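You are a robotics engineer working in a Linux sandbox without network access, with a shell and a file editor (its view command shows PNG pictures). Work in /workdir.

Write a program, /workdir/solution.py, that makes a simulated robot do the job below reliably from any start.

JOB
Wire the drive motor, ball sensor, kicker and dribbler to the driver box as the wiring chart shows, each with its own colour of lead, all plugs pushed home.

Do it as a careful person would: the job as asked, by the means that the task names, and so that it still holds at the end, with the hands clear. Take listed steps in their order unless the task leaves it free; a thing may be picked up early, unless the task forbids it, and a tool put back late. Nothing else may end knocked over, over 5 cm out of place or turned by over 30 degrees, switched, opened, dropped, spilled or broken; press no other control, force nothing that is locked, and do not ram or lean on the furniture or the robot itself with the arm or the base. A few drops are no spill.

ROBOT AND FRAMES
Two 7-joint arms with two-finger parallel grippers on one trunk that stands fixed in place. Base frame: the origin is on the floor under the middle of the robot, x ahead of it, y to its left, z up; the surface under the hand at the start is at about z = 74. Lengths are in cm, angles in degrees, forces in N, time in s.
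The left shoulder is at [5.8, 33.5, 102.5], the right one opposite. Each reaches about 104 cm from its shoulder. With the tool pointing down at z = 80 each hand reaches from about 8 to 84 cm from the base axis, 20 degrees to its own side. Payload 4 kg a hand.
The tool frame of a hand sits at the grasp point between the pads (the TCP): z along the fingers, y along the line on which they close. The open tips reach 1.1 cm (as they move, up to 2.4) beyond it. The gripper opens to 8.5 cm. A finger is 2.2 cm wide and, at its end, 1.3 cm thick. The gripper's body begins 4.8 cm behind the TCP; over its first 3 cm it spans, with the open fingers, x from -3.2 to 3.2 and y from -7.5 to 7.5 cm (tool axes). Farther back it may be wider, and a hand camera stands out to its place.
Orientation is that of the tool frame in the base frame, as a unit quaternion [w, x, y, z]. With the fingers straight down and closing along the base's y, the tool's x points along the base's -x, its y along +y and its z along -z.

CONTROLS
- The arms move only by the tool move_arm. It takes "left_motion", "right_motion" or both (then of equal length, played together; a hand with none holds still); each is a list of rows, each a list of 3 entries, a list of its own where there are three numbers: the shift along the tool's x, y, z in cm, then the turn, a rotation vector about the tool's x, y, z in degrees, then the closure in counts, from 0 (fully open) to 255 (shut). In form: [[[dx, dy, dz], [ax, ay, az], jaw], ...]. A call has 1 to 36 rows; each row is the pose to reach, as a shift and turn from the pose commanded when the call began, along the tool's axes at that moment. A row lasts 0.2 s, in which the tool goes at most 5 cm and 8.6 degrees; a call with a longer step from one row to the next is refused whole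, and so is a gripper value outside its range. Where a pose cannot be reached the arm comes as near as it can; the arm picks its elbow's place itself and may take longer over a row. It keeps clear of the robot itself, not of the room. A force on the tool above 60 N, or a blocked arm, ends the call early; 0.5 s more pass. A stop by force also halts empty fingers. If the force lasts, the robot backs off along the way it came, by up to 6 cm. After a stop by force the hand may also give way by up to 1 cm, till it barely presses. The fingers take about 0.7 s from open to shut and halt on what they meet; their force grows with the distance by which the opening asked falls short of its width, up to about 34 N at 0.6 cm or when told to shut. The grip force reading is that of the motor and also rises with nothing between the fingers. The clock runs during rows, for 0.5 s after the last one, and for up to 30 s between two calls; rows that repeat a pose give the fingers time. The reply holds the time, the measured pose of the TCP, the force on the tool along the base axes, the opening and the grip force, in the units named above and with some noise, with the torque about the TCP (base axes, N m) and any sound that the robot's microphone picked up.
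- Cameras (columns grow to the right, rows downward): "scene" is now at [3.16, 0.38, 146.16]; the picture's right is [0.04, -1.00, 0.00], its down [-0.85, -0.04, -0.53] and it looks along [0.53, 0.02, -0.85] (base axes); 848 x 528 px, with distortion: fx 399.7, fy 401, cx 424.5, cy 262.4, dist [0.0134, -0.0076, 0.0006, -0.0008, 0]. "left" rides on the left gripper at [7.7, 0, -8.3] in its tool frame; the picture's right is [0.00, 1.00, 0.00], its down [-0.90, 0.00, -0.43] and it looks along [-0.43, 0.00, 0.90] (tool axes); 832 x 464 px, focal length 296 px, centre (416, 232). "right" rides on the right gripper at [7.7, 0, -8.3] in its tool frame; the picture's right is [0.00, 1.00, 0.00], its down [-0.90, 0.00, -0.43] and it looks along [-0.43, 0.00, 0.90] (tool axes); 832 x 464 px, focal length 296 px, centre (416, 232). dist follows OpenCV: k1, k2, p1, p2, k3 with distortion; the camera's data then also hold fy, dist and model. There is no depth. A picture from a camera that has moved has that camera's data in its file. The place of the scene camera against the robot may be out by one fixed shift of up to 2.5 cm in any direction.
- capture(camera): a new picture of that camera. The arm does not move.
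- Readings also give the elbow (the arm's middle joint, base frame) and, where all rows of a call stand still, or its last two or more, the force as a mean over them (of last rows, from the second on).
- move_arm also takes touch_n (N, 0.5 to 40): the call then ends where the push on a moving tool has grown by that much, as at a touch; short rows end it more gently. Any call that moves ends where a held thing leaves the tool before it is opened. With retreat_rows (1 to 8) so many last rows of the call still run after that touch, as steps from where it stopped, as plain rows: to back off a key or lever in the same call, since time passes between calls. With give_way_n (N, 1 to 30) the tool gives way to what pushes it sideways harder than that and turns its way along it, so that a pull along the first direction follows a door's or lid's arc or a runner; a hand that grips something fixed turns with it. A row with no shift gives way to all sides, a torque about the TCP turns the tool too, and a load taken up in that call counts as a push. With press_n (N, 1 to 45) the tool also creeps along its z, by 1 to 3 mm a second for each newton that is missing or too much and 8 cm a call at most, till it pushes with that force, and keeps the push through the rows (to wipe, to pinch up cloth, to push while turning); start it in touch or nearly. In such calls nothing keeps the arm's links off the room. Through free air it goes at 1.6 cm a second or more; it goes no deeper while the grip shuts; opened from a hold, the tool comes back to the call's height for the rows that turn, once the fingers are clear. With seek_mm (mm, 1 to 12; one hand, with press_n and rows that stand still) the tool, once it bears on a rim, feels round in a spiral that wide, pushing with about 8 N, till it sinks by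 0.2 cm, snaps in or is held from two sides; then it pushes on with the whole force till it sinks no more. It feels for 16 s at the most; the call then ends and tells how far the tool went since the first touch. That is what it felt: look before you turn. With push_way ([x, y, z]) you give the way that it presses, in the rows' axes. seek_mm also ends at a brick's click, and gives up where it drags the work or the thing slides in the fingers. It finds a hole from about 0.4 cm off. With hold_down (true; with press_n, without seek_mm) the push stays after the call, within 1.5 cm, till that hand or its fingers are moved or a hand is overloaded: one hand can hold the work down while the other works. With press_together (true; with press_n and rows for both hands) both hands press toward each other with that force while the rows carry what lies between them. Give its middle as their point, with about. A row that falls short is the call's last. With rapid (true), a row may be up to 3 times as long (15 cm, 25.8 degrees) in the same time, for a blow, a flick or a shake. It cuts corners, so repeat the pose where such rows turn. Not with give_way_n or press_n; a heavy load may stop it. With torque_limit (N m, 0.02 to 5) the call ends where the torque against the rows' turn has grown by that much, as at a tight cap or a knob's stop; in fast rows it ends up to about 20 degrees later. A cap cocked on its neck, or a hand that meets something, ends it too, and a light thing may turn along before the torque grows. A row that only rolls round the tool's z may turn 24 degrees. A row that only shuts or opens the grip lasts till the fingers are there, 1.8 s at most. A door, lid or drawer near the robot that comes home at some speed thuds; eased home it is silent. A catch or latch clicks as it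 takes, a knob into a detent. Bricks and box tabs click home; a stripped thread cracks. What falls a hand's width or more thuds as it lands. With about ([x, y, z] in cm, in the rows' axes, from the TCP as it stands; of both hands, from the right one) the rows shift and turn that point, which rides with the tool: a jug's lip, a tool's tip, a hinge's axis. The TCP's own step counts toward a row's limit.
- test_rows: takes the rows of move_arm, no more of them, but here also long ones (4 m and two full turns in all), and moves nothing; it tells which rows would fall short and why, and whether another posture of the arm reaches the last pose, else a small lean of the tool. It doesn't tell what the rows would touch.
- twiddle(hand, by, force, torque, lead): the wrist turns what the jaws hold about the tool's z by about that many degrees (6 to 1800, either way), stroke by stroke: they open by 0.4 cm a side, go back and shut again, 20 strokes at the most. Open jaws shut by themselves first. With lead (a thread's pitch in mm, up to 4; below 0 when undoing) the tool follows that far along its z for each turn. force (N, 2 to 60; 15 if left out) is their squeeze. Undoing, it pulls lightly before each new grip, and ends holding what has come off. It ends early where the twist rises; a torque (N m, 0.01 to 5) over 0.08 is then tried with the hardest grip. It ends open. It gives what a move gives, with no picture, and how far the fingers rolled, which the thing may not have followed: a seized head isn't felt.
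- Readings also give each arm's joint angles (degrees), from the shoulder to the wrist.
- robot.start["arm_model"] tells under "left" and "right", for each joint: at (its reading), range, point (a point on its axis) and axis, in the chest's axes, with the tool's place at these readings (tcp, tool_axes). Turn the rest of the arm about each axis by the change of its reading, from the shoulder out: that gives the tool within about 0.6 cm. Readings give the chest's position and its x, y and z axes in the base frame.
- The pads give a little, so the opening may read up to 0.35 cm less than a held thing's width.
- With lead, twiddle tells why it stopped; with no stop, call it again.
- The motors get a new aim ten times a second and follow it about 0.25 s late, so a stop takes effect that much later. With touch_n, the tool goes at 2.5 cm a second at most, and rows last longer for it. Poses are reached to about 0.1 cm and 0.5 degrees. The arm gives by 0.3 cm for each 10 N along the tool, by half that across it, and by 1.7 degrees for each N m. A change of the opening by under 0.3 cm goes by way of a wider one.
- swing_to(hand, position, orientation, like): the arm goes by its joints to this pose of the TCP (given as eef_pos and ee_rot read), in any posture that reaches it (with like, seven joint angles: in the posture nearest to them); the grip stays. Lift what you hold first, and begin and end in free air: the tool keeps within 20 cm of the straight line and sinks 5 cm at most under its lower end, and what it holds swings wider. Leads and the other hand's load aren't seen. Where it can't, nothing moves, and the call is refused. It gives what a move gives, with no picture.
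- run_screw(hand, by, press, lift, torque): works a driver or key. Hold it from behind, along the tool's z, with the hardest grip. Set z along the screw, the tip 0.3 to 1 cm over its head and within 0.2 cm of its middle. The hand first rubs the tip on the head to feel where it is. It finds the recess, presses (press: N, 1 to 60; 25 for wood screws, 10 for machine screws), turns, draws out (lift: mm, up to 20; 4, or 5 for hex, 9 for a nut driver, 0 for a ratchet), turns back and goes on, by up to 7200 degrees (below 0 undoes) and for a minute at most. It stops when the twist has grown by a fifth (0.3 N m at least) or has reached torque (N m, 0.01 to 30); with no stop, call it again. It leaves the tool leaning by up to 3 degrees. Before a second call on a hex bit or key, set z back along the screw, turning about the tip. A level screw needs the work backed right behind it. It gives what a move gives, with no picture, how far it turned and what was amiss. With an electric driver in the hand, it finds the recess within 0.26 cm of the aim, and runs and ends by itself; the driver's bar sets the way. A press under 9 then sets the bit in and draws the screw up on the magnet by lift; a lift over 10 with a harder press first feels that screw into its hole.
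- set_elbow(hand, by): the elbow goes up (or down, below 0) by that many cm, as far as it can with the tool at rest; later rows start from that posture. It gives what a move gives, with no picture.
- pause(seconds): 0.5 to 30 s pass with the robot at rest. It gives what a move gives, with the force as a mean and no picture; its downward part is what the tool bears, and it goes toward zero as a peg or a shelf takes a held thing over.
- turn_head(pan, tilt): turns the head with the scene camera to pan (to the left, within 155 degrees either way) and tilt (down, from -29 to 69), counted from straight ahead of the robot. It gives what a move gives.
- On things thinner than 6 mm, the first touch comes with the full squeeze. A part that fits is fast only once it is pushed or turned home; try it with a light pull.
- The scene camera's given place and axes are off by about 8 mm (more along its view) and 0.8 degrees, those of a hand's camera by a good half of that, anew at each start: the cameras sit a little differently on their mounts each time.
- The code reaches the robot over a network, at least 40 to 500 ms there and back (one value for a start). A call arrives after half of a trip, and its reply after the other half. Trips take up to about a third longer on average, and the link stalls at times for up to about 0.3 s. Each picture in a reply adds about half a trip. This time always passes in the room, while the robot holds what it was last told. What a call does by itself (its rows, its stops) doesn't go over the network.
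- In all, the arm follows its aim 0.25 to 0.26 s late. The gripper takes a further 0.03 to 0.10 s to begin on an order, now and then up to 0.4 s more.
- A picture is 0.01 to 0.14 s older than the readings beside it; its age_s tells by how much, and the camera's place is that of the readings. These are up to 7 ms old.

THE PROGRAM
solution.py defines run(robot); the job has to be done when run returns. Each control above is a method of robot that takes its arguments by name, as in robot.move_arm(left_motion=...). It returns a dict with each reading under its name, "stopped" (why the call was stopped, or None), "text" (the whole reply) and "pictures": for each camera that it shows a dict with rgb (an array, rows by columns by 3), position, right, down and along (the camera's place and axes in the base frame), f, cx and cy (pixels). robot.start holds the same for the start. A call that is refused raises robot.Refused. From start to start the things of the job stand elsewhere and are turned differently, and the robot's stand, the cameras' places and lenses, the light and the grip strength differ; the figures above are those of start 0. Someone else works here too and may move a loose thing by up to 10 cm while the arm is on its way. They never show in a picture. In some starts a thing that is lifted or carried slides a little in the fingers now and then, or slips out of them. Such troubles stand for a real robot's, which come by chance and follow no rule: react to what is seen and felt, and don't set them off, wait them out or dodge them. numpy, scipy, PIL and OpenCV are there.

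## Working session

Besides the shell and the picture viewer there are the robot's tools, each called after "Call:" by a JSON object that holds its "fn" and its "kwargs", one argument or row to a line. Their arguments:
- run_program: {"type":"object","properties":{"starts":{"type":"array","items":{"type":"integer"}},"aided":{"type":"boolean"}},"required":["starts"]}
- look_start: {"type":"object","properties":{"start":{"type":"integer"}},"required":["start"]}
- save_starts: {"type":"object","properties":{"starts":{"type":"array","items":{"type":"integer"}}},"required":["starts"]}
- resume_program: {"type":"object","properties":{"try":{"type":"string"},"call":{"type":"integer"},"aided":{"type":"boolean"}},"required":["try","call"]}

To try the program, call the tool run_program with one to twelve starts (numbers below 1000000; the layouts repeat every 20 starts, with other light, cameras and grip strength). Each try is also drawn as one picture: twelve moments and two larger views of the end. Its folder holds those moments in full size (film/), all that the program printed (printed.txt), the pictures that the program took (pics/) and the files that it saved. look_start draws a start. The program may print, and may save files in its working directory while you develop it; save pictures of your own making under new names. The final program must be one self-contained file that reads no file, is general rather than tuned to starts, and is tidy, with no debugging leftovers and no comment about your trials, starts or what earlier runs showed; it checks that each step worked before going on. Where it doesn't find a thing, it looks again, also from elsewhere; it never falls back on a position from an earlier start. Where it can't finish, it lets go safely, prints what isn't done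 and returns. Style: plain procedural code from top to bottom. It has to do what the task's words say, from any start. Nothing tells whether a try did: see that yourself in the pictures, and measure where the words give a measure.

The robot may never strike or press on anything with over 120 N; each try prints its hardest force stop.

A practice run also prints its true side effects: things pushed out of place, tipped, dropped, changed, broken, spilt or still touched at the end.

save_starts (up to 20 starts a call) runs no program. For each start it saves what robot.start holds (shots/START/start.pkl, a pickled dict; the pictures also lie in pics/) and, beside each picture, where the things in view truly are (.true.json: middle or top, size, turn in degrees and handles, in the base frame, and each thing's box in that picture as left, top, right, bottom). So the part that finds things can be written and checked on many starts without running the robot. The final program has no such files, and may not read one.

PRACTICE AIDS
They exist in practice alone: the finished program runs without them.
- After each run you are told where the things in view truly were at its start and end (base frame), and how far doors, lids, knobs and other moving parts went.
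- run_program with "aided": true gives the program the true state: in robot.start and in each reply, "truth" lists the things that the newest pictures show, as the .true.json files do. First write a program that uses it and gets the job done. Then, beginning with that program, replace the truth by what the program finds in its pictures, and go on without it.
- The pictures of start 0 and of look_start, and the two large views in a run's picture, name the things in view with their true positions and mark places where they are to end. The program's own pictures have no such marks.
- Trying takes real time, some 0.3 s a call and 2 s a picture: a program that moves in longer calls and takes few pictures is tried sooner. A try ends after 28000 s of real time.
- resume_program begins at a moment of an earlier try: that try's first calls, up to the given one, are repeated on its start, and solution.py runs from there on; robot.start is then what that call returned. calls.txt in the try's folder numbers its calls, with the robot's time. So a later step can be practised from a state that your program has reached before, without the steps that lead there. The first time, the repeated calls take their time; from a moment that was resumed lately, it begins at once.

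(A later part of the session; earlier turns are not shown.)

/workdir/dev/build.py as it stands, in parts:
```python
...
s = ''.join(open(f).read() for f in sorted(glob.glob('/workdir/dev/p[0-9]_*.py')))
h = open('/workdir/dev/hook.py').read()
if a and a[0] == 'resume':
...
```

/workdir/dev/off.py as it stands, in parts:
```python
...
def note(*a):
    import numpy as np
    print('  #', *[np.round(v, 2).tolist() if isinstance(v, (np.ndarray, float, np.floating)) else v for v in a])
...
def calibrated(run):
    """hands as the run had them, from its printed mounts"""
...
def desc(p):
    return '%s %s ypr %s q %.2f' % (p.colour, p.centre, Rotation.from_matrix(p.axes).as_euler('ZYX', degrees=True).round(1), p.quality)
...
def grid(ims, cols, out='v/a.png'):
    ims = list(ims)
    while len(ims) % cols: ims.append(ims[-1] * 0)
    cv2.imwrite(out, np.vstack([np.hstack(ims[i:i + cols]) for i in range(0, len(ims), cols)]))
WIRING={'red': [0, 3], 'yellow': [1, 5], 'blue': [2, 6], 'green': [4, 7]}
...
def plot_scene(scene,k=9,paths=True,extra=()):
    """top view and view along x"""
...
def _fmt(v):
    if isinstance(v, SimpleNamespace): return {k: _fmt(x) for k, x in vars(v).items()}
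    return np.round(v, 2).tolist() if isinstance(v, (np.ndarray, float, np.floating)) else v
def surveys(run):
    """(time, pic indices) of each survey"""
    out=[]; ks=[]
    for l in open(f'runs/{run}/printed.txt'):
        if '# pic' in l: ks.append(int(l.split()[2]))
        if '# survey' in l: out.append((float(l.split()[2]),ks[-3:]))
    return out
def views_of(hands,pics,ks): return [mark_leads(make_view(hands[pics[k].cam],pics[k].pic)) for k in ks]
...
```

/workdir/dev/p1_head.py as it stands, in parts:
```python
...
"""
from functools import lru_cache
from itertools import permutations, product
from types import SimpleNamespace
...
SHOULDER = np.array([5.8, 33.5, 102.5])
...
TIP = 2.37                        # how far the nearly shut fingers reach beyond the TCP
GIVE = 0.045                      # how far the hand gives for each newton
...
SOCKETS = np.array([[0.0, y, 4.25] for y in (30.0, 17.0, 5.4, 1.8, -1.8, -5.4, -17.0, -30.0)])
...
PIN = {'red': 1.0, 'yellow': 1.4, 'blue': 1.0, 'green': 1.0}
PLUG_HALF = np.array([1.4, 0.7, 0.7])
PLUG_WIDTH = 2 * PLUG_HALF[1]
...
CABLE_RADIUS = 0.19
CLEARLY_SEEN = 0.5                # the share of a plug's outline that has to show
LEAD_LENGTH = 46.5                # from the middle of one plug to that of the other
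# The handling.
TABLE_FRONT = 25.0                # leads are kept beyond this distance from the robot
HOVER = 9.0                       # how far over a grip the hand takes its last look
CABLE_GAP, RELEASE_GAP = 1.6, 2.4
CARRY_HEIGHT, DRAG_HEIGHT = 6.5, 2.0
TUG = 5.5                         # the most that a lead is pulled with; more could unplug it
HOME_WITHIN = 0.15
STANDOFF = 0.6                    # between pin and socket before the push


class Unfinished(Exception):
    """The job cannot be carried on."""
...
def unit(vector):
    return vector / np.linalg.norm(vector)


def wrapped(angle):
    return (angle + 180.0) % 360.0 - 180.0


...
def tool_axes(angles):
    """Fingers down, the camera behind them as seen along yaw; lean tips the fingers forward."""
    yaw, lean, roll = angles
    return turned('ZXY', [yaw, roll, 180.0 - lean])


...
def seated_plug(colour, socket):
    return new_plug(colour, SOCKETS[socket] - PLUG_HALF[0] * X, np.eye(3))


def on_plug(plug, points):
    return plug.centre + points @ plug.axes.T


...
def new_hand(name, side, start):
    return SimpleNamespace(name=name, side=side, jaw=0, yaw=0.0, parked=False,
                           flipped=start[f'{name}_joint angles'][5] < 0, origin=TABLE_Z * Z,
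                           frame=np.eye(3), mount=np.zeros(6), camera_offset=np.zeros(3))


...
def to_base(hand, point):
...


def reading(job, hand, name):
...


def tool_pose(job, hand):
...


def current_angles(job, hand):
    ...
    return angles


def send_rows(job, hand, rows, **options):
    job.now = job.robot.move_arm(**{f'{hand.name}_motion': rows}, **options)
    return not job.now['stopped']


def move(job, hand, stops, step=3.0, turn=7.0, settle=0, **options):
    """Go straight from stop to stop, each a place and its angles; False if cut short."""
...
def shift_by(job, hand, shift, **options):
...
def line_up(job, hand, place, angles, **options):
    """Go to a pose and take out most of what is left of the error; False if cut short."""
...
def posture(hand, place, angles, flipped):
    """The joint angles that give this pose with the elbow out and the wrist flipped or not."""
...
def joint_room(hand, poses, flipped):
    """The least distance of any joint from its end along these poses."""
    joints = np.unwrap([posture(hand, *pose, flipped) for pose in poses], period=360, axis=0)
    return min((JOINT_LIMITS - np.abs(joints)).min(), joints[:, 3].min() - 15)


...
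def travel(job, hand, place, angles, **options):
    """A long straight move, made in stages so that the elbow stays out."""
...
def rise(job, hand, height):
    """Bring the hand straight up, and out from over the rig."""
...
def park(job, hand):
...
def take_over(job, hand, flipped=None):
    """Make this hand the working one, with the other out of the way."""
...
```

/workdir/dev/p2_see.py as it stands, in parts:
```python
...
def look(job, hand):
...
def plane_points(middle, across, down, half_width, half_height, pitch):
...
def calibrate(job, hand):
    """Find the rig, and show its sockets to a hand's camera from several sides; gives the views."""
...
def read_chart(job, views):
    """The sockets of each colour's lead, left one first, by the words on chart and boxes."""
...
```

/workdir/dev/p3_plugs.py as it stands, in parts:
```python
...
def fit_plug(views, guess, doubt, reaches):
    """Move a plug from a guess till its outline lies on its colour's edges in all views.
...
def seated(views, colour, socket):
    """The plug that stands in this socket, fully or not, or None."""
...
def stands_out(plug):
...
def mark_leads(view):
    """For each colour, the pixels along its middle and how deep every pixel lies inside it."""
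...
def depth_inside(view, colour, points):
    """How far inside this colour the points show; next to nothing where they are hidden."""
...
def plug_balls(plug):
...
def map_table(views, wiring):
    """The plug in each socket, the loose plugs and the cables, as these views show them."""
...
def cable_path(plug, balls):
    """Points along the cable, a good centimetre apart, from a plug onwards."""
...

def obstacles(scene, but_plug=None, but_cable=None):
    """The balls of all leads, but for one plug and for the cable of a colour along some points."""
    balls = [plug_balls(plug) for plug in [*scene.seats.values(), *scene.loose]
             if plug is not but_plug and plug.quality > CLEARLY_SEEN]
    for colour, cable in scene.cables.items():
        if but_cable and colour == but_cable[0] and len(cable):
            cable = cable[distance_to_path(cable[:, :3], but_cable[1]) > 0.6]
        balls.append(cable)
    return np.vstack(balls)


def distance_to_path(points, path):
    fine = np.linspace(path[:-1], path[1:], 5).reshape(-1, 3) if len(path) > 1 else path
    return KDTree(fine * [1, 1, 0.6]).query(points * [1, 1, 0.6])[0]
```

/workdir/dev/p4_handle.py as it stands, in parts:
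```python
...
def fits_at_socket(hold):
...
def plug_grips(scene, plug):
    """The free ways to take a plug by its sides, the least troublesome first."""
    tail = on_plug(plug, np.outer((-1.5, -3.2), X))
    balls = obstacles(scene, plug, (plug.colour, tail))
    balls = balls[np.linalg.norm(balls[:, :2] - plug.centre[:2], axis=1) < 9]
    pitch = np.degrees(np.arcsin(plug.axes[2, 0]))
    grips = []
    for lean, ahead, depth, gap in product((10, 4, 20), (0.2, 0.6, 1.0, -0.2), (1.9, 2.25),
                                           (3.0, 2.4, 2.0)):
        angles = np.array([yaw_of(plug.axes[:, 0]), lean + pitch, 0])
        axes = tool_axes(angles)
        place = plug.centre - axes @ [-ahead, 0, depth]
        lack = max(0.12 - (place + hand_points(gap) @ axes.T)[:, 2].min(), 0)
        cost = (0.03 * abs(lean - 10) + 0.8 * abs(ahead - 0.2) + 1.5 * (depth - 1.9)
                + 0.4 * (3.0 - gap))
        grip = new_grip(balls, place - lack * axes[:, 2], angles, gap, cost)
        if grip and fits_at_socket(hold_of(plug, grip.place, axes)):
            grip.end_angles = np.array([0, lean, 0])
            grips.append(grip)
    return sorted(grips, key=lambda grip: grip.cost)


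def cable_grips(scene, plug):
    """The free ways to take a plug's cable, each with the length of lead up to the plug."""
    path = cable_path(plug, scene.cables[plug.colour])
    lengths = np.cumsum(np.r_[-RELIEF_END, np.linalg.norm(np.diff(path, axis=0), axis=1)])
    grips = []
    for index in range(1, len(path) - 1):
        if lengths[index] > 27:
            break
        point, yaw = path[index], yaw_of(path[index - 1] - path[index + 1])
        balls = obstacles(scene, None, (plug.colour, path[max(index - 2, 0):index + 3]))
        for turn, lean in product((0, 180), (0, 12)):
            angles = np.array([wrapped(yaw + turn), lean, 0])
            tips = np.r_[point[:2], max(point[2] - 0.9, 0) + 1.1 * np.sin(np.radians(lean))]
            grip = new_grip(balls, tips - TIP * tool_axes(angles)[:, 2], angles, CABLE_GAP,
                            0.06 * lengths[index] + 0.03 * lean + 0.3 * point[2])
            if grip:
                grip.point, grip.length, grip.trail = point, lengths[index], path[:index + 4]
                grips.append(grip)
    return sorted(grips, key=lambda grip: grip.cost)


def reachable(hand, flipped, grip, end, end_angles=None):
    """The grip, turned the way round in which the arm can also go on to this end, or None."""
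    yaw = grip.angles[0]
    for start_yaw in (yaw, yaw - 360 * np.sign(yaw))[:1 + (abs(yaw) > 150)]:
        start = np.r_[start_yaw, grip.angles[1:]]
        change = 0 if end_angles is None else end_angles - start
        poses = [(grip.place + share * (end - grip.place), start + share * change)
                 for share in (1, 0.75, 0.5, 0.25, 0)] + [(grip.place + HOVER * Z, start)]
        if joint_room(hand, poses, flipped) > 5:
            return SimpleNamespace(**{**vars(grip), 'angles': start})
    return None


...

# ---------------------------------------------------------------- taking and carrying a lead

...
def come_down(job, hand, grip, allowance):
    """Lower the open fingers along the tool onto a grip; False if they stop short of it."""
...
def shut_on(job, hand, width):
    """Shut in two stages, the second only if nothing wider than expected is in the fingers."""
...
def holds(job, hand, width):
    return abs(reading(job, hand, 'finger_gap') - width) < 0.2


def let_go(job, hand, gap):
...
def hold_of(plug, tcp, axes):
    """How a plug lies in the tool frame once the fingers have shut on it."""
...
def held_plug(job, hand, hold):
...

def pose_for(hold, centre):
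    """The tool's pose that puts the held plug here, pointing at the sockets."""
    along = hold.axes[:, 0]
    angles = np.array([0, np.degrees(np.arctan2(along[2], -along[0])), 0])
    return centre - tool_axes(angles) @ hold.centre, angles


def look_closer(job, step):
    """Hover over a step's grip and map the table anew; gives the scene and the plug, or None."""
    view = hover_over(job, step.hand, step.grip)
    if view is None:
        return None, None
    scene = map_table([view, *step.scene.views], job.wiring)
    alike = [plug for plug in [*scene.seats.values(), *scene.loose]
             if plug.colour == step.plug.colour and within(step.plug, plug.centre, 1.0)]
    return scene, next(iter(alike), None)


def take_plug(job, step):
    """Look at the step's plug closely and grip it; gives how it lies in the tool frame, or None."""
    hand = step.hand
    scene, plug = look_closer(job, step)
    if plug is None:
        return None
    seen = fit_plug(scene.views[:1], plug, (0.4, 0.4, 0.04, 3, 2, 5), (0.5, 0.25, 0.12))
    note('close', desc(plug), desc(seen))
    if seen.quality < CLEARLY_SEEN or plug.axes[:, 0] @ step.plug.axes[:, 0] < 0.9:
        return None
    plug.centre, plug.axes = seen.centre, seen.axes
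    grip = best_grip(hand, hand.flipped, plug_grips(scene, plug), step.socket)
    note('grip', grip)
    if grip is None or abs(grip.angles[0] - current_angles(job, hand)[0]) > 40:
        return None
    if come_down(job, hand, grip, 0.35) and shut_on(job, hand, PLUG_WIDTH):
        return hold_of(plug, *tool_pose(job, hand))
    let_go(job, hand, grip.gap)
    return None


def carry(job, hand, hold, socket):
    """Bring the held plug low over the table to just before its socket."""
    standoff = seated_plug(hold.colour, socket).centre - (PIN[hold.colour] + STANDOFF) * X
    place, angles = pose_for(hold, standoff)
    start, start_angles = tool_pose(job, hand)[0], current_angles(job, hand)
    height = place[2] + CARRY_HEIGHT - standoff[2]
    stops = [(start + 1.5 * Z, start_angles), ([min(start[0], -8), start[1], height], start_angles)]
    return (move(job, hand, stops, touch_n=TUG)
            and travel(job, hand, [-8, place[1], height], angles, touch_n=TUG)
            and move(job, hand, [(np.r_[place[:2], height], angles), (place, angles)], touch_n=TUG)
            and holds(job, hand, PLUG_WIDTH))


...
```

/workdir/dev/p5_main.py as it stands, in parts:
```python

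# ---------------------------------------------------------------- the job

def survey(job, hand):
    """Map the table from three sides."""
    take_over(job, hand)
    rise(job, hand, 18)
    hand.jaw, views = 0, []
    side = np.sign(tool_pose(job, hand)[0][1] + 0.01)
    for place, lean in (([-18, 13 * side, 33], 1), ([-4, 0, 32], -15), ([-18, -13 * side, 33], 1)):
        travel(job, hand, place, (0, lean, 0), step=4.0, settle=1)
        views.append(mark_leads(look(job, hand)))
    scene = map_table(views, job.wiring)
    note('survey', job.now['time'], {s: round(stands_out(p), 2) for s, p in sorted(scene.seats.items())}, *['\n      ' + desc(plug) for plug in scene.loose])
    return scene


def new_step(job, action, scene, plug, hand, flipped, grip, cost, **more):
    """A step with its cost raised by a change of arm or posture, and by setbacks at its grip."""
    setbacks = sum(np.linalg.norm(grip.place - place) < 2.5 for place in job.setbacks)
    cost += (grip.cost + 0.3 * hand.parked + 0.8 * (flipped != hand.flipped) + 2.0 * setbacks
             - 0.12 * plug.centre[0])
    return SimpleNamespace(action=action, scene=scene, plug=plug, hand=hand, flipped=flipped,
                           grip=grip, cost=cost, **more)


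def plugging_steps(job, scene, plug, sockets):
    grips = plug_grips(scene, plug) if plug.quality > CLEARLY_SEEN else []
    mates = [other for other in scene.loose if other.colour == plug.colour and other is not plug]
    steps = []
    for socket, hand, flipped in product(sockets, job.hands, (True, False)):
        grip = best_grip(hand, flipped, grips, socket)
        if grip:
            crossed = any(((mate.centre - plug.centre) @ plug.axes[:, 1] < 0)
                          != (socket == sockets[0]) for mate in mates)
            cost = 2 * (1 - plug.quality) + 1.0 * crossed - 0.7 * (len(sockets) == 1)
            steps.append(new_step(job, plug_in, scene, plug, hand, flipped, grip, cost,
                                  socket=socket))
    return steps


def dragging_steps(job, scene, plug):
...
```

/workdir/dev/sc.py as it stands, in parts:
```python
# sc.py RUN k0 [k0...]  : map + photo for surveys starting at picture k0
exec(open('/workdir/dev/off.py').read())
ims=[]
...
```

```bash
cd /workdir; for r in runs/013_start{0,3,5,6,9}; do echo $r; grep -E "# survey|# seat" $r/printed.txt | sed -E 's/np.float64//g; s/ypr.*q/q/' | tail -22 | cut -c1-150; done
```

```text
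runs/013_start0
  # survey 134.8 {} 
  # seat 6 blue [-1.36, -16.98, 4.25] q 1.00
  # survey 200.9 {6: (-0.01)} 
  # seat 2 blue [-1.33, 5.41, 4.25] q 1.00
  # survey 257.8 {2: (0.01), 6: (0.0)} 
  # seat 7 green [-1.39, -29.96, 4.25] q 1.00
  # survey 331.4 {2: (-0.01), 6: (0.0), 7: (0.02)} 
  # seat 4 green [-1.35, -1.81, 4.25] q 1.00
  # survey 391.4 {2: (-0.03), 4: (-0.03), 6: (-0.01), 7: (0.01)} 
  # seat 0 red [-1.34, 29.99, 4.25] q 1.00
  # survey 473.6 {0: (0.01), 2: (0.04), 4: (0.02), 6: (0.07), 7: (0.09)} 
  # seat 3 red [-1.35, 1.79, 4.25] q 1.00
  # survey 531.9 {0: (-0.0), 2: (0.03), 3: (0.02), 4: (0.02), 6: (0.07), 7: (0.09)} 
  # survey 586.2 {0: (-0.0), 2: (0.02), 3: (0.02), 4: (0.01), 6: (0.06), 7: (0.05)} 
  # survey 680.0 {0: (-0.01), 2: (0.03), 3: (0.0), 4: (0.02), 6: (0.07), 7: (0.05)} 
  # seat 1 yellow [-1.39, 16.95, 4.25] q 1.00
  # survey 745.6 {0: (-0.0), 1: (0.01), 2: (0.03), 3: (0.03), 4: (0.03), 6: (0.08), 7: (0.07)} 
  # seat 5 yellow [-1.4, -5.41, 4.25] q 1.00
  # survey 808.9 {0: (0.03), 1: (0.03), 2: (0.04), 3: (0.01), 4: (0.03), 5: (0.02), 6: (0.05), 7: (0.05)}
runs/013_start3
  # survey 647.5 {2: (-0.04), 4: (-0.04), 6: (0.06)} 
  # survey 695.1 {2: (0.11), 4: (-0.01)} 
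  # survey 744.5 {2: (0.13), 4: (-0.01)} 
  # seat 7 green [-1.36, -30.0, 4.25] q 1.00
  # survey 804.0 {2: (0.11), 4: (-0.01), 7: (-0.08)} 
  # seat 6 blue [-1.38, -17.01, 4.25] q 1.00
  # survey 863.4 {2: (0.11), 4: (-0.02), 6: (-0.07), 7: (-0.06)} 
  # survey 911.0 {2: (0.15), 4: (-0.03), 6: (-0.06), 7: (-0.06)} 
  # survey 1022.7 {2: (0.14), 4: (-0.03), 6: (-0.07), 7: (-0.07)} 
  # seat 0 red [-1.32, 30.01, 4.25] q 1.00
  # survey 1090.1 {0: (-0.07), 2: (0.14), 4: (-0.01), 6: (-0.04), 7: (-0.05)} 
  # survey 1202.9 {0: (-0.05), 2: (0.14), 4: (-0.02), 6: (-0.04), 7: (-0.05)} 
  # seat 1 yellow [-1.34, 16.99, 4.25] q 1.00
  # survey 1260.3 {0: (-0.06), 1: (-0.06), 2: (0.15), 4: (-0.02), 6: (-0.04), 7: (-0.06)} 
  # seat 2 blue [-1.36, 5.45, 4.25] q 1.00
  # survey 1312.7 {0: (-0.06), 1: (-0.06), 2: (-0.05), 4: (-0.01), 6: (-0.04), 7: (-0.07)} 
  # survey 1357.9 {0: (-0.06), 1: (-0.07), 2: (-0.07), 4: (-0.03), 6: (-0.06), 7: (-0.06)} 
  # seat 5 yellow [-1.38, -5.39, 4.25] q 1.00
  # survey 1436.5 {0: (-0.03), 1: (-0.05), 2: (-0.04), 4: (-0.02), 5: (-0.05), 6: (-0.04), 7: (-0.07)} 
  # survey 1487.2 {0: (-0.05), 1: (-0.04), 2: (-0.06), 4: (-0.01), 5: (-0.04), 6: (-0.04), 7: (-0.07)} 
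  # seat 3 red [-1.35, 1.79, 4.25] q 1.00
  # survey 1546.5 {0: (-0.04), 1: (-0.04), 2: (-0.05), 3: (-0.08), 4: (-0.01), 5: (-0.04), 6: (-0.04), 7: (-0.08)}
runs/013_start5
  # survey 129.8 {} 
  # seat 7 green [-1.41, -29.99, 4.25] q 1.00
  # survey 199.3 {7: (-0.04)} 
  # survey 255.9 {7: (-0.03)} 
  # survey 285.2 {7: (-0.04)} 
  # seat 5 yellow [-1.36, -5.41, 4.25] q 1.00
  # survey 352.6 {5: (-0.06), 7: (-0.04)} 
  # survey 431.7 {5: (-0.04), 7: (0.01)} 
  # seat 6 blue [-1.4, -16.99, 4.25] q 1.00
  # survey 509.3 {5: (-0.01), 6: (-0.04), 7: (-0.0)} 
  # seat 2 blue [-1.35, 5.42, 4.25] q 1.00
  # survey 586.8 {2: (-0.04), 5: (-0.01), 6: (0.0), 7: (0.02)} 
  # survey 706.9 {2: (-0.05), 5: (-0.01), 6: (-0.0), 7: (0.02)} 
  # seat 4 green [-1.34, -1.81, 4.25] q 0.89
  # survey 780.3 {2: (-0.12), 4: (-0.07), 5: (-0.05), 6: (-0.09), 7: (-0.03)} 
  # survey 837.7 {2: (-0.13), 4: (-0.09), 5: (-0.06), 6: (-0.09), 7: (-0.05)} 
  # survey 874.9 {2: (-0.12), 4: (-0.07), 5: (-0.06), 6: (-0.08), 7: (-0.03)} 
  # survey 938.8 {2: (-0.07), 4: (-0.04), 5: (-0.02), 6: (-0.04), 7: (0.02)} 
  # survey 974.9 {2: (-0.07), 4: (-0.03), 5: (-0.03), 6: (-0.03), 7: (0.0)} 
runs/013_start6
  # survey 481.2 {0: (0.04), 1: (0.08), 4: (-0.02), 5: (0.01)} 
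  # seat 3 red [-1.34, 1.8, 4.25] q 1.00
  # survey 583.1 {0: (-0.01), 1: (0.04), 3: (-0.05), 4: (-0.04), 5: (0.01)} 
  # survey 631.5 {0: (0.02), 1: (0.04), 3: (-0.02), 4: (-0.05), 5: (-0.01)} 
  # survey 692.9 {0: (0.06), 1: (0.1), 3: (0.02), 4: (-0.0), 5: (0.01)} 
  # seat 2 blue [-1.36, 5.42, 4.25] q 1.00
  # survey 753.0 {0: (0.07), 1: (0.08), 2: (-0.01), 3: (0.03), 4: (0.01), 5: (0.05)} 
  # survey 814.5 {0: (0.03), 1: (0.04), 2: (-0.04), 3: (-0.02), 4: (-0.04), 5: (-0.0)} 
  # survey 851.7 {0: (0.01), 1: (0.04), 2: (-0.05), 3: (-0.02), 4: (-0.05), 5: (-0.01)} 
  # survey 887.9 {0: (0.02), 1: (0.03), 2: (-0.04), 3: (-0.03), 4: (-0.04), 5: (-0.01)} 
  # survey 934.2 {0: (0.01), 1: (0.03), 2: (-0.06), 3: (-0.03), 4: (-0.05), 5: (-0.01)} 
  # survey 978.1 {0: (0.0), 1: (0.02), 2: (-0.06), 3: (-0.02), 4: (-0.02), 5: (-0.02)} 
  # survey 1002.1 {0: (0.01), 1: (0.04), 2: (-0.05), 3: (-0.02), 4: (-0.02), 5: (-0.0)} 
  # survey 1057.5 {0: (0.01), 1: (0.04), 2: (-0.06), 3: (-0.03), 4: (-0.03), 5: (-0.02)} 
  # survey 1105.4 {0: (0.03), 1: (0.05), 2: (-0.04), 3: (-0.01), 4: (-0.01), 5: (-0.0)} 
  # survey 1132.5 {0: (0.02), 1: (0.03), 2: (-0.05), 3: (-0.03), 4: (-0.03), 5: (-0.02)} 
  # survey 1179.6 {0: (0.05), 1: (0.06), 2: (-0.03), 3: (0.02), 4: (-0.0), 5: (0.01)} 
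  # seat 7 green [-1.4, -29.89, 4.25] q 0.98
  # survey 1251.0 {0: (0.06), 1: (0.06), 2: (-0.03), 3: (0.0), 4: (0.01), 5: (0.03), 7: (-0.01)} 
  # survey 1306.7 {0: (0.02), 1: (0.03), 2: (-0.04), 3: (-0.01), 4: (-0.02), 5: (-0.01), 7: (-0.02)} 
  # seat 6 blue [-1.36, -17.01, 4.25] q 1.00
  # survey 1372.7 {0: (0.03), 1: (0.06), 2: (-0.02), 3: (0.0), 4: (-0.0), 5: (0.01), 6: (-0.01), 7: (0.0)}
runs/013_start9
  # survey 381.3 {4: (-0.09), 5: (-0.09), 7: (-0.06)} 
  # seat 0 red [-1.3, 29.96, 4.25] q 0.91
  # survey 474.3 {0: (-0.0), 4: (0.0), 5: (0.0), 7: (0.0)} 
  # survey 548.2 {0: (-0.02), 4: (0.0), 5: (-0.01), 7: (0.01)} 
  # seat 2 blue [-1.37, 5.39, 4.25] q 1.00
  # survey 622.8 {0: (-0.0), 2: (-0.03), 4: (-0.01), 5: (-0.01), 7: (0.0)} 
  # seat 6 blue [-1.39, -17.02, 4.25] q 1.00
  # survey 697.6 {0: (0.0), 2: (-0.0), 4: (-0.0), 5: (-0.01), 6: (-0.03), 7: (0.0)} 
  # survey 777.9 {0: (-0.06), 2: (-0.08), 4: (-0.07), 5: (-0.07), 6: (-0.09), 7: (-0.06)} 
  # survey 843.4 {0: (-0.05), 2: (-0.04), 4: (-0.04), 5: (-0.05), 6: (-0.04), 7: (-0.01)} 
  # survey 905.0 {0: (-0.05), 2: (-0.06), 4: (-0.05), 5: (-0.05), 6: (-0.05), 7: (-0.04)} 
  # survey 964.4 {0: (-0.05), 2: (-0.07), 4: (-0.06), 5: (-0.05), 6: (-0.06), 7: (-0.04)} 
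  # survey 1027.4 {0: (-0.05), 2: (-0.05), 4: (-0.04), 5: (-0.03), 6: (-0.06), 7: (-0.03)} 
  # survey 1090.5 {0: (0.01), 2: (-0.01), 4: (-0.0), 5: (0.02), 6: (-0.01), 7: (0.0)} 
  # survey 1157.9 {0: (0.01), 2: (0.0), 4: (0.0), 5: (0.02), 6: (-0.01), 7: (0.03)} 
  # seat 3 red [-1.36, 1.77, 4.25] q 1.00
  # survey 1246.2 {0: (0.02), 2: (0.01), 3: (-0.01), 4: (0.01), 5: (0.02), 6: (-0.01), 7: (0.01)} 
  # survey 1285.3 {0: (0.03), 2: (0.0), 3: (-0.0), 4: (0.02), 5: (0.02), 6: (0.0), 7: (0.02)} 
  # survey 1312.1 {0: (0.0), 2: (-0.02), 3: (-0.02), 4: (-0.0), 5: (0.01), 6: (-0.0), 7: (0.0)} 
  # survey 1371.4 {0: (0.01), 2: (0.0), 3: (-0.01), 4: (0.02), 5: (0.01), 6: (0.02), 7: (0.05)} 
  # seat 1 yellow [-1.36, 16.97, 4.25] q 1.00
  # survey 1439.8 {0: (0.03), 1: (0.0), 2: (0.01), 3: (0.02), 4: (0.02), 5: (0.02), 6: (0.01), 7: (0.05)}
```

```bash
cd /workdir; rm -rf /tmp/dev_v2; cp -r dev /tmp/dev_v2; cat > /tmp/ed1.py <<'E'
import re
def sub(f, a, b):
    s = open(f).read(); assert s.count(a) == 1, (f, a, s.count(a)); open(f, 'w').write(s.replace(a, b))
def cut(f, a, b, new):
    s = open(f).read(); i = s.index(a); j = s.index(b, i) if b else len(s); open(f, 'w').write(s[:i] + new + s[j:])
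p1, p3, p4, p5 = ('dev/' + n for n in ('p1_head.py', 'p3_plugs.py', 'p4_handle.py', 'p5_main.py'))

sub(p1, "from functools import lru_cache\n", "from collections import Counter\nfrom functools import lru_cache\n")
sub(p1, "TABLE_FRONT = 25.0                # leads are kept beyond this distance from the robot\n",
 "LEAST_REACH = 27.0                # leads are kept this far from the trunk and the shoulders\n"
 "LOOP_MARGIN = 4.0                 # how far loose plugs are kept from where a lead will hang\n")
sub(p1, "HOME_WITHIN = 0.15\n", "HOME_WITHIN = 0.16\n")
sub(p1, "STANDOFF = 0.6                    # between pin and socket before the push\n",
 "STANDOFF = 0.6                    # between pin and socket before the push\n"
 "NOSE_UP = {'red': 0.0, 'yellow': 2.5, 'blue': 0.0, 'green': 0.0}    # a thin pin dips when pushed\n")
sub(p1, '''def send_rows(job, hand, rows, **options):
    job.now = job.robot.move_arm(**{f'{hand.name}_motion': rows}, **options)
    return not job.now['stopped']
''', '''def felt(job, hand):
    return job.now.get(f'{hand.name}_mean force', reading(job, hand, 'force')) @ hand.frame


def send_rows(job, hand, rows, **options):
    """Play these rows; False if they were cut short, or if a feeling move ends under strain."""
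    job.now = job.robot.move_arm(**{f'{hand.name}_motion': rows}, **options)
    strained = 'touch_n' in options and np.linalg.norm(felt(job, hand)) > TUG
    return not (job.now['stopped'] or strained)
''')
sub(p1, "joints[:, 3].min() - 15)", "joints[:, 3].min() - 27)")

cut(p3, "def obstacles(", "def distance_to_path", '''def all_plugs(scene):
    return [*scene.seats.values(), *scene.loose]


def obstacles(scene, but_plug=None, but_cable=None):
    """The balls of all leads, but for one plug and for the cable of a colour along some points."""
    balls = [plug_balls(plug) for plug in all_plugs(scene)
             if plug is not but_plug and plug.quality > CLEARLY_SEEN]
    for colour, cable in scene.cables.items():
        if but_cable and colour == but_cable[0] and len(cable):
            cable = cable[distance_to_path(cable[:, :3], but_cable[1]) > 0.6]
        balls.append(cable)
    return np.vstack(balls)


def other_leads(scene, colour):
    """The balls of all leads but that of this colour."""
    return np.vstack([cable for other, cable in scene.cables.items() if other != colour]
                     + [plug_balls(plug) for plug in all_plugs(scene) if plug.colour != colour])


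def runs_under(scene, plug):
    """Whether another lead hangs over this plug or over the first stretch of its cable."""
    path = np.r_[[plug.centre], cable_path(plug, scene.cables[plug.colour])[:14]]
    path = np.linspace(path[:-1], path[1:], 5).reshape(-1, 3)
    balls = other_leads(scene, plug.colour)
    distance, nearest = KDTree(path[:, :2]).query(balls[:, :2])
    return np.sum((distance < 0.5) & (balls[:, 2] > path[nearest, 2] + 1.0)) > 4


''')

cut(p4, "def reachable(", "# ---------------------------------------------------------------- taking and", '''def reachable(hand, flipped, grip):
    """The grip, turned the way round in which the arm can also go on to its end, or None."""
    yaw = grip.angles[0]
    for start_yaw in (yaw, yaw - 360 * np.sign(yaw))[:1 + (abs(yaw) > 150)]:
        start = np.r_[start_yaw, grip.angles[1:]]
        end = start if grip.end_angles is None else grip.end_angles
        poses = [(grip.place + HOVER * Z, share * start) for share in (0, 0.5, 1)]
        poses += zip(np.linspace(grip.place, grip.end, 5), np.linspace(start, end, 5))
        if joint_room(hand, [*poses, (grip.end + 7 * Z, end)], flipped) > 5:
            return changed(grip, angles=start)
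    return None


def changed(thing, **changes):
    return SimpleNamespace(**{**vars(thing), **changes})


def best_grip(hand, flipped, grips):
    """The least troublesome of these grips that the arm can take and carry to its end, or None."""
    hopeless = set()
    for grip in sorted(grips, key=lambda grip: grip.cost):
        if tuple(grip.angles) not in hopeless:
            found = reachable(hand, flipped, grip)
            if found:
                return found
            hopeless.add(tuple(grip.angles))
    return None


def bound_for(grips, socket):
    return [changed(grip, end=SOCKETS[socket] + [-1.6, 0, 2]) for grip in grips]


# ---------------------------------------------------------------- choosing where to drag a lead

def inside_loops(job, colours, places, margin):
    """How far these places lie within the ground over which these leads hang once plugged in."""
    depths = [np.zeros(len(places))]
    for colour in colours:
        left, right = SOCKETS[job.wiring[colour], 1]
        length = np.sqrt(LEAD_LENGTH ** 2 - (left - right) ** 2) / 2
        depths.append(margin + np.min([places[:, 0] + length, left - places[:, 1],
                                       places[:, 1] - right], axis=0))
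    return np.max(depths, axis=0)


def cramped(job, places):
    """By how much these places are too near to the robot for easy handling."""
    x, y, _ = (job.hands[0].origin + places @ job.hands[0].frame.T).T
    nearest = np.minimum(x, np.hypot(x - SHOULDER[0], np.abs(y) - SHOULDER[1]))
    return np.maximum(LEAST_REACH - nearest, 0)


def crowding(balls, places, wanted):
    return np.maximum(wanted - KDTree(balls[:, :2]).query(places[..., :2])[0], 0)


def trailed(end, length, tracks):
    """Where a lead's end comes to lie as a point this far along it is drawn along each track."""
    ends = end * [1, 1, 0]
    for fingers in tracks:
        trail = ends - fingers
        ends = fingers + trail * np.minimum(
            length / np.linalg.norm(trail, axis=1, keepdims=True), 1)
    return ends


def plan_drag(job, scene, plug, grip, earlier):
    """The pull on a cable that best lays its plugs in the open, clear of the earlier leads.

    Gives the shift of the hand and its cost.
    """
    balls = other_leads(scene, plug.colour)
    start, goals = grip.point * [1, 1, 0], plane_points(-17 * X, X, Y, 10, 50, 2.0).reshape(-1, 3)
    goals = goals[cramped(job, goals) < 1]
    tracks = np.linspace(start, goals, 16)
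    ends = trailed(plug.centre, grip.length, tracks)
    costs = (0.04 * np.linalg.norm(goals - start, axis=1) + 0.4 * crowding(balls, goals, 2.5)
             + 0.8 * crowding(balls[balls[:, 2] > DRAG_HEIGHT - 0.5], tracks, 2.0).max(0)
             - 0.4 * (ends - goals)[:, 0] / np.linalg.norm(ends - goals, axis=1)
             + 9 * (np.linalg.norm((ends - plug.centre)[:, :2], axis=1) < 3))
    resting, rest = [ends], LEAD_LENGTH - grip.length
    for mate in scene.seats.values():
        if mate.colour == plug.colour:
            costs += 2 * np.maximum(np.linalg.norm(goals - mate.centre, axis=1) + 7 - rest, 0)
    for mate in loose_mates(scene, plug):
        resting.append(trailed(mate.centre, rest, tracks))
        costs += 0.5 * np.maximum(4 - np.linalg.norm(resting[1] - ends, axis=1), 0)
    for places in resting:
        costs += (0.4 * crowding(balls, places, 4.5) + 0.3 * np.maximum(places[:, 0] + 9, 0)
                  + 0.4 * inside_loops(job, earlier, places, 2 * LOOP_MARGIN)
                  + 0.3 * cramped(job, places) + 0.3 * np.maximum(-25 - places[:, 0], 0)
                  + 0.2 * crowding(balls, np.linspace(places, goals, 8), 2.5).mean(0))
    grip.note_ends = [places[costs.argmin()] for places in resting]
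    return goals[costs.argmin()] - start, costs.min()


def loose_mates(scene, plug):
    return [other for other in scene.loose if other.colour == plug.colour and other is not plug]


''')
sub(p4, '''            grip.end_angles = np.array([0, lean, 0])
            grips.append(grip)
    return sorted(grips, key=lambda grip: grip.cost)
''', '''            grips.append(changed(grip, end_angles=np.array([0, lean, 0])))
    return grips
''')
sub(p4, '"""The free ways to take a plug by its sides, the least troublesome first."""', '"""The free ways to take a plug by its sides."""')
sub(p4, '''                grip.point, grip.length, grip.trail = point, lengths[index], path[:index + 4]
                grips.append(grip)
    return sorted(grips, key=lambda grip: grip.cost)
''', '''                grips.append(changed(grip, point=point, length=lengths[index], end_angles=None))
    return grips
''')
sub(p4, "    return abs(reading(job, hand, 'finger_gap') - width) < 0.2\n", "    return -0.31 < reading(job, hand, 'finger_gap') - width < 0.2\n")
sub(p4, "[*scene.seats.values(), *scene.loose]\n             if plug.colour == step", "all_plugs(scene)\n             if plug.colour == step")
sub(p4, "best_grip(hand, hand.flipped, plug_grips(scene, plug), step.socket)", "best_grip(hand, hand.flipped, bound_for(plug_grips(scene, plug), step.socket))")
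cut(p4, "def pose_for(", "def look_closer", '''def pose_for(hold, centre, nose_up=0.0):
    """The tool's pose that puts the held plug here, pointing at the sockets but for nose_up."""
    along, to_pin = hold.axes[:, 0], PLUG_HALF[0] + PIN[hold.colour] / 2
    angles = np.array([0, np.degrees(np.arctan2(along[2], -along[0])) + nose_up, 0])
    return centre + to_pin * X - tool_axes(angles) @ on_plug(hold, to_pin * X), angles


''')
cut(p4, "def carry(", None, '''def before_socket(colour, socket):
    return seated_plug(colour, socket).centre - (PIN[colour] + STANDOFF) * X


def carry(job, hand, place, angles):
    """Bring what is held to this pose, going low over the table; False if its lead is caught."""
    start, start_angles = tool_pose(job, hand)[0], current_angles(job, hand)
    stops = [(np.r_[start[:2], min(start[2] + 1.5, CARRY_HEIGHT)], start_angles),
             ([min(start[0], -8), start[1], CARRY_HEIGHT], start_angles)]
    above = np.r_[place[:2], CARRY_HEIGHT]
    return (move(job, hand, stops, touch_n=TUG)
            and travel(job, hand, np.minimum(above, [-8, 99, 99]), angles, touch_n=TUG)
            and move(job, hand, [(above, angles), (place, angles)], touch_n=TUG))


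def slacken(job, hand):
    """Yield sideways to a taut lead till it no longer pulls."""
    for _ in range(6):
        pull = felt(job, hand)
        if np.linalg.norm(pull) < 2.5:
            break
        shift = unit(pull) * [1, 1, 0]
        shift[0] = min(shift[0], max(-6 - tool_pose(job, hand)[0][0], 0))
        shift_by(job, hand, shift, settle=2)


def set_down(job, hand, height):
    """Lower what is held till it touches, or the hand is down to this height, and let it go."""
    if reading(job, hand, 'finger_gap') > 0.07:
        slacken(job, hand)
        shift_by(job, hand, min(height - tool_pose(job, hand)[0][2], 0) * Z, step=0.4, touch_n=3)
        slacken(job, hand)
    let_go(job, hand, max(CABLE_GAP, reading(job, hand, 'finger_gap') + 1.2))


def put_back(job, hand, grip):
    """Lay the held plug down where it was taken."""
    if reading(job, hand, 'finger_gap') > 0.07:
        slacken(job, hand)
        carry(job, hand, np.array([min(grip.place[0], -8), grip.place[1], 6]), grip.angles)
    set_down(job, hand, grip.place[2] + 0.2)


def drag(job, step):
    """Pull a lead over the table by its cable; True if it was pulled all the way."""
    hand = step.hand
    scene, plug = look_closer(job, step)
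    if scene is None:
        return False
    grip = best_grip(hand, hand.flipped, [
        changed(grip, end=step.grip.end,
                cost=grip.cost + 0.3 * np.linalg.norm(grip.point - step.grip.point))
        for grip in cable_grips(scene, plug or step.plug)
        if np.linalg.norm(grip.point - step.grip.point) < 2.5
        and abs(wrapped(grip.angles[0] - step.grip.angles[0])) < 40
        and depth_inside(scene.views[0], step.plug.colour, grip.point[None])[0] > 0.05])
    if grip is None or abs(grip.angles[0] - step.grip.angles[0]) > 40:
        return False
    note('cable grip', grip.place, grip.angles, grip.room, grip.length)
    if not (come_down(job, hand, grip, 0.2) and shut_on(job, hand, 2 * CABLE_RADIUS)):
        let_go(job, hand, CABLE_GAP)
        return False
    stops = [(place + DRAG_HEIGHT * Z, grip.angles) for place in (grip.place, grip.end)]
    pulled = move(job, hand, stops, touch_n=TUG) and holds(job, hand, 2 * CABLE_RADIUS)
    note('dragged', pulled, tool_pose(job, hand)[0], reading(job, hand, 'finger_gap'), reading(job, hand, 'force'))
    set_down(job, hand, TIP + 0.6)
    return pulled


# ---------------------------------------------------------------- pushing a plug home

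def see_hold(job, hand, hold):
    """How the plug lies in the tool frame by a new picture, or None if it does not show well."""
    view, guess = look(job, hand), held_plug(job, hand, hold)
    plug = fit_plug([view], guess, (0.3, 0.03, 0.3, 0.5, 8, 0.5), (0.8, 0.4, 0.2, 0.1))
    seen = hold_of(plug, *tool_pose(job, hand))
    note('hold', seen.centre, pose_for(seen, np.zeros(3))[1][1], round(plug.quality, 2), 'was', hold.centre, pose_for(hold, np.zeros(3))[1][1])
    return seen if plug.quality > CLEARLY_SEEN else None


def short_of_home(job, hand, hold):
    return stands_out(held_plug(job, hand, hold))


def snapped(job):
    return 'snap' in job.now['text']


def feel_in(job, hand, force):
    """Let the held plug's pin feel its way into the socket and push it; True if it snaps home."""
    way = X @ tool_pose(job, hand)[1]
    send_rows(job, hand, [[[0, 0, 0], [0, 0, 0], hand.jaw]] * 3, press_n=force, seek_mm=5,
              push_way=way.tolist())
    return snapped(job)


def press_home(job, hand, hold):
    """Push on a plug whose pin is in, keeping it straight and free of side forces.

    True if it snaps in, or bears firmly on the socket's face.
    """
    straight = tool_axes(pose_for(hold, SOCKETS[0])[1])
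    shift, firm = np.zeros(3), 0
    for _ in range(14):
        axes = tool_pose(job, hand)[1]
        turn = Rotation.from_matrix(axes.T @ straight).as_rotvec(degrees=True)
        send_rows(job, hand, [[(shift @ axes).tolist(), turn.tolist(), hand.jaw]] * 3,
                  about=on_plug(hold, 1.6 * X).tolist())
        force = felt(job, hand)
        note('   press', short_of_home(job, hand, hold), force)
        firm += force[0] < -20 and short_of_home(job, hand, hold) < HOME_WITHIN
        if snapped(job) or firm == 4:
            return True
        shift = 0.25 * (force[0] > -20) * X + 0.8 * GIVE * force * [0, 1, 1]
    return False


def relieve(job, hand):
    """Give way till the hand no longer presses on what it holds."""
    for _ in range(3):
        force = felt(job, hand) @ tool_pose(job, hand)[1]
        if np.linalg.norm(force) > 3:
            send_rows(job, hand, [[(GIVE * force).tolist(), [0, 0, 0], hand.jaw]] * 2)


def insert(job, hand, hold, socket):
    """Line the held plug up with its socket and push it home; True if it goes in."""
    standoff = before_socket(hold.colour, socket)
    for force in (18, 20, 24):
        hold = see_hold(job, hand, hold) if holds(job, hand, PLUG_WIDTH) else None
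        if hold is None or not fits_at_socket(hold):
            break
        line_up(job, hand, *pose_for(hold, standoff, NOSE_UP[hold.colour]), touch_n=TUG)
        shift_by(job, hand, (STANDOFF - 0.1) * X, step=0.1, touch_n=3)
        is_in = feel_in(job, hand, force)
        note('pushed', short_of_home(job, hand, hold), reading(job, hand, 'force'), job.now['stopped'][30:90] if job.now['stopped'] else None)
        if is_in or (short_of_home(job, hand, hold) < PIN[hold.colour] - 0.3
                     and press_home(job, hand, hold)):
            return True
        relieve(job, hand)
        shift_by(job, hand, (standoff[0] - held_plug(job, hand, hold).centre[0]) * X, step=0.3)
    return False


def release_in_socket(job, step):
    """Let the plug go without disturbing it; True if it then shows home."""
    relieve(job, step.hand)
    let_go(job, step.hand, RELEASE_GAP)
    plug = seated([look(job, step.hand)], step.plug.colour, step.socket)
    note('seat', step.socket, plug and desc(plug))
    return plug is not None and stands_out(plug) < HOME_WITHIN


def plug_in(job, step):
    """Take a loose plug, bring it to its socket and push it home; True if it shows home."""
    hand = step.hand
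    hold = take_plug(job, step)
    if hold is None:
        return False
    if (carry(job, hand, *pose_for(hold, before_socket(hold.colour, step.socket)))
            and insert(job, hand, hold, step.socket)):
        return release_in_socket(job, step)
    put_back(job, hand, step.grip)
    return False


def push_again(job, step):
    """Take a plug that stands in its socket and push it fully home; True if it shows home."""
    hold = take_plug(job, step)
    if hold is None:
        return False
    if press_home(job, step.hand, hold):
        job.pushed_again.add(step.socket)
    return release_in_socket(job, step)
''')
sub(p1, "CARRY_HEIGHT, DRAG_HEIGHT = 6.5, 2.0", "CARRY_HEIGHT, DRAG_HEIGHT = 8.5, 2.0")

open(p5, 'w').write('''

# ---------------------------------------------------------------- the job

def survey(job, hand):
    """Map the table from three sides."""
    take_over(job, hand)
    rise(job, hand, 18)
    hand.jaw, views = 0, []
    side = np.sign(tool_pose(job, hand)[0][1] + 0.01)
    ahead = next((x for x in range(-4, -16, -2)
                  if joint_room(hand, [(np.array([x, 0, 32]), (0, -15, 0))], hand.flipped) > 3), -16)
    for place, lean in (([-18, 15 * side, 33], 1), ([ahead, 0, 32], -15), ([-18, -15 * side, 33], 1)):
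        travel(job, hand, place, (0, lean, 0), step=4.0, settle=1)
        views.append(mark_leads(look(job, hand)))
    scene = map_table(views, job.wiring)
    note('survey', job.now['time'], {s: round(float(stands_out(p)), 2) for s, p in sorted(scene.seats.items())}, *['\\n      ' + desc(plug) for plug in scene.loose])
    return scene


def free_sockets(job, scene, colour):
    return [socket for socket in job.wiring[colour] if socket not in scene.seats]


def not_home(job, scene):
    """The sockets whose plug stands out. Once all are in, each is also held against the others."""
    gaps = {socket: stands_out(plug) for socket, plug in scene.seats.items()}
    limit = np.median(list(gaps.values())) + 0.09 if len(gaps) == len(SOCKETS) else HOME_WITHIN
    return [socket for socket, gap in gaps.items()
            if gap > HOME_WITHIN or (gap > limit and socket not in job.pushed_again)]


def work_order(job, scene):
    """The colours: finished and begun leads first, then the rest from the rig's middle outwards."""
    def rank(colour):
        aside = sum(abs(to_base(job.hands[0], plug.centre)[1])
                    for plug in scene.loose if plug.colour == colour)
        return (len(free_sockets(job, scene, colour)),
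                np.abs(SOCKETS[job.wiring[colour], 1]).max(), aside)

    return sorted(job.wiring, key=rank)


def steps_with(job, scene, action, plug, grips, cost, socket=None):
    """For each arm and posture, the step with the best of these grips and what it costs.

    A grip costs more near one that went wrong before, and with a change of arm or posture.
    """
    steps = []
    for hand, flipped in product(job.hands, (True, False)):
        grip = best_grip(hand, flipped, [changed(grip, cost=grip.cost + sum(
            1.5 + 0.7 * (failed.hand is hand) + 0.7 * (failed.socket == socket)
            for failed in job.setbacks if np.linalg.norm(grip.place - failed.grip.place) < 2.5))
            for grip in grips])
        if grip:
            steps.append(SimpleNamespace(
                action=action, scene=scene, plug=plug, socket=socket, hand=hand, flipped=flipped,
                grip=grip, cost=cost + grip.cost + 0.3 * hand.parked + 0.8 * (flipped != hand.flipped)))
    return steps


def plugging_steps(job, scene, plug, cost):
    """The ways to plug this end in; dearer where they twist the lead or loop it round another."""
    if plug.quality < CLEARLY_SEEN:
        return []
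    grips, sockets, steps = plug_grips(scene, plug), free_sockets(job, scene, plug.colour), []
    cost += 2 * (1 - plug.quality) + 4 * runs_under(scene, plug)
    for socket in sockets:
        extra = 0.04 * np.linalg.norm(SOCKETS[socket] - plug.centre)
        for mate in loose_mates(scene, plug):
            is_left = (mate.centre - plug.centre) @ plug.axes[:, 1] < 0
            extra += 1.5 * (is_left != (socket == sockets[0]))
            extra += 0.04 * np.linalg.norm(SOCKETS[socket] - mate.centre)
        steps += steps_with(job, scene, plug_in, plug, bound_for(grips, socket), cost + extra, socket)
    return steps


def dragging_steps(job, scene, plug, cost, earlier):
    grips, plans = [], {}
    for grip in cable_grips(scene, plug):
        if grip.length not in plans:
            plans[grip.length] = (*plan_drag(job, scene, plug, grip, earlier), grip.note_ends)
        shift, trouble, note_ends = plans[grip.length]
        grips.append(changed(grip, end=grip.place + shift, cost=grip.cost + trouble, note_ends=note_ends))
    return steps_with(job, scene, drag, plug, grips, cost + 2 * job.drags[plug.colour])


def next_step(job, scene):
    """The thing to do that promises the least trouble, or None.

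    A finished lead hangs over the table like a fence. So the leads are wired one at a time, and
    those whose plugs lie where an earlier one will hang are drawn aside first.
    """
    steps = []
    for socket in not_home(job, scene):
        plug = scene.seats[socket]
        steps += steps_with(job, scene, push_again, plug,
                            bound_for(plug_grips(scene, plug), socket), 6, socket)
    order = work_order(job, scene)
    choices = []
    for plug in scene.loose:
        earlier = order[:order.index(plug.colour)]
        waiting = [colour for colour in earlier if free_sockets(job, scene, colour)]
        in_the_way = inside_loops(job, waiting, plug.centre[None], LOOP_MARGIN)[0] > 0
        cost = 10 + 5 * len(waiting)
        choices += [(cost, plugging_steps, plug, ()),
                    (0 if in_the_way else cost + 3, dragging_steps, plug, (earlier,))]
    for cost, make_steps, plug, more in sorted(choices, key=lambda choice: choice[0]):
        if all(cost < step.cost for step in steps):
            steps += make_steps(job, scene, plug, cost, *more)
    return min(steps, key=lambda step: step.cost, default=None)


def wire(job):
    """Look, take the best step and look again, till all plugs are home."""
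    hand, idle = min(job.hands, key=lambda hand: hand.parked), 0
    for _ in range(40):
        job.scene = survey(job, hand)
        if len(job.scene.seats) == len(SOCKETS) and not not_home(job, job.scene):
            return
        step = next_step(job, job.scene)
        if step is None:
            idle += 1
            if idle > 3:
                raise Unfinished('nothing that is left can be gripped')
            hand = next(other for other in job.hands if other is not hand)
            continue
        hand = step.hand
        print(f'{step.action.__name__} {step.plug.colour} with the {hand.name} hand', step.socket)
        note('step', step.flipped, step.cost, step.plug.centre, {k: v for k, v in _fmt(step.grip).items() if k != 'trail'})
        take_over(job, hand, step.flipped)
        job.drags[step.plug.colour] += step.action is drag
        if step.action is not push_again:
            job.pushed_again.clear()
        if not step.action(job, step):
            note('FAILED')
            job.setbacks.append(step)
    raise Unfinished('too many attempts')


def run(robot):
    hands = [new_hand('left', 1, robot.start), new_hand('right', -1, robot.start)]
    job = SimpleNamespace(robot=robot, now=robot.start, hands=hands, scene=None, setbacks=[],
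                          drags=Counter(), pushed_again=set())
    try:
        prepare(job)
        wire(job)
        print('All eight plugs are home.')
    except Unfinished as reason:
        print(f'Not done: {reason}.')
    for hand in job.hands:
        park(job, hand)


def prepare(job):
    views = [view for hand in job.hands for view in calibrate(job, hand)]
    job.wiring = read_chart(job, views)
    print(job.wiring)
''')
sub('dev/hook.py', "    return np.round(v, 2).tolist() if", "    if isinstance(v, list): return [_fmt(x) for x in v]\n    return np.round(v, 2).tolist() if")
E
python3 /tmp/ed1.py && python3 dev/build.py
cat > dev/plan.py <<'E'
# plan.py RUN[:survey index] ... : what next_step would do, drawn
exec(open('/workdir/dev/off.py').read())
import time
ims=[]
for a in sys.argv[1:]:
    run,_,k=a.partition(':')
    hands,log,pics=calibrated(run)
    t,ks=surveys(run)[int(k or 0)]
    t0=time.time()
    scene=map_table(views_of(hands,pics,ks),WIRING)
    t1=time.time()
    for h in hands.values(): h.flipped=True; h.parked=h.name!=pics[ks[0]].cam
    job=SimpleNamespace(hands=[hands['left'],hands['right']],wiring=WIRING,setbacks=[],drags=Counter(),pushed_again=set())
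    s=next_step(job,scene); extra=[]
    print(a,hands['left'].origin,work_order(job,scene),'%.1f %.1f s'%(t1-t0,time.time()-t1),'under',[p.colour for p in scene.loose if runs_under(scene,p)])
    if s:
        print('   ',s.action.__name__,s.plug.colour,s.hand.name,s.flipped,s.socket,round(s.cost,1),s.grip.place,s.grip.angles,s.grip.end,getattr(s.grip,'length',''),getattr(s.grip,'note_ends',''))
        extra=[(s.grip.place,s.grip.end)]+[(p.centre,e) for p,e in zip([s.plug]+loose_mates(scene,s.plug),getattr(s.grip,'note_ends',[]))]
    im=plot_scene(scene,extra=extra,k=7)[:250]; cv2.putText(im,a,(5,20),0,.5,(0,0,0),1); ims.append(im)
grid(ims,3)
E
python3 dev/plan.py 013_start0 013_start1 013_start3 013_start5 013_start6 013_start9; grep -c "# survey" runs/011*/printed.txt
```

```text
013_start0 [53.99  0.01 73.9 ] ['blue', 'yellow', 'green', 'red'] 3.2 7.1 s under []
    drag yellow right True None 1.9 [-19.06 -33.58   2.37] [94.79  0.    0.  ] [-25.   -50.     2.37] 20.336041902364304 [array([-18.27, -30.81,   0.  ]), array([-13.26, -26.62,   0.  ])]
013_start1 [64.   -5.01 73.99] ['yellow', 'blue', 'red', 'green'] 2.7 8.7 s under []
    drag green right True None 1.9 [-21.29 -35.     2.37] [12.47  0.    0.  ] [-27.   -50.     2.37] 22.078062476555555 [array([-20.66, -28.85,   0.  ]), array([-24.63, -25.69,   0.  ])]
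013_start3 [64.03 -9.96 74.  ] ['blue', 'yellow', 'red', 'green'] 2.7 8.1 s under []
    drag green right True None 2.2 [-21.39 -27.89   2.37] [129.57   0.     0.  ] [-27.   -50.     2.37] 20.974314111518414 [array([-24.02, -29.24,   0.  ]), array([-21.29, -25.12,   0.  ])]
013_start5 [59.02  4.97 74.06] ['yellow', 'blue', 'green', 'red'] 2.5 4.0 s under []
    drag red left True None 2.4 [-20.3   14.43   2.37] [-107.52    0.      0.  ] [-25.    30.     2.37] 4.388163503659836 [array([-23.82,  25.77,   0.  ]), array([-26.57,  11.79,   0.  ])]
013_start6 [48.97  0.01 74.04] ['blue', 'yellow', 'green', 'red'] 2.8 7.7 s under []
    drag green right True None 2.4 [-16.42 -31.32   2.37] [77.27  0.    0.  ] [ -7.   -50.     2.37] 20.31743697710168 [array([-13.77, -30.85,   0.  ]), array([-17.86, -26.17,   0.  ])]
013_start9 [53.98  5.06 73.96] ['yellow', 'blue', 'red', 'green'] 2.8 5.1 s under []
    drag green right True None 1.9 [ -5.53 -37.79   2.37] [59.41  0.    0.  ] [-19.   -50.     2.37] 20.936739206946086 [array([-10.44, -30.89,   0.  ]), array([-13.23, -25.1 ,   0.  ])]
runs/011_start0/printed.txt:13
runs/011_start2/printed.txt:9
runs/011_start4/printed.txt:8
runs/011_start5/printed.txt:8
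runs/011_start6/printed.txt:9
runs/011_start7/printed.txt:9
```

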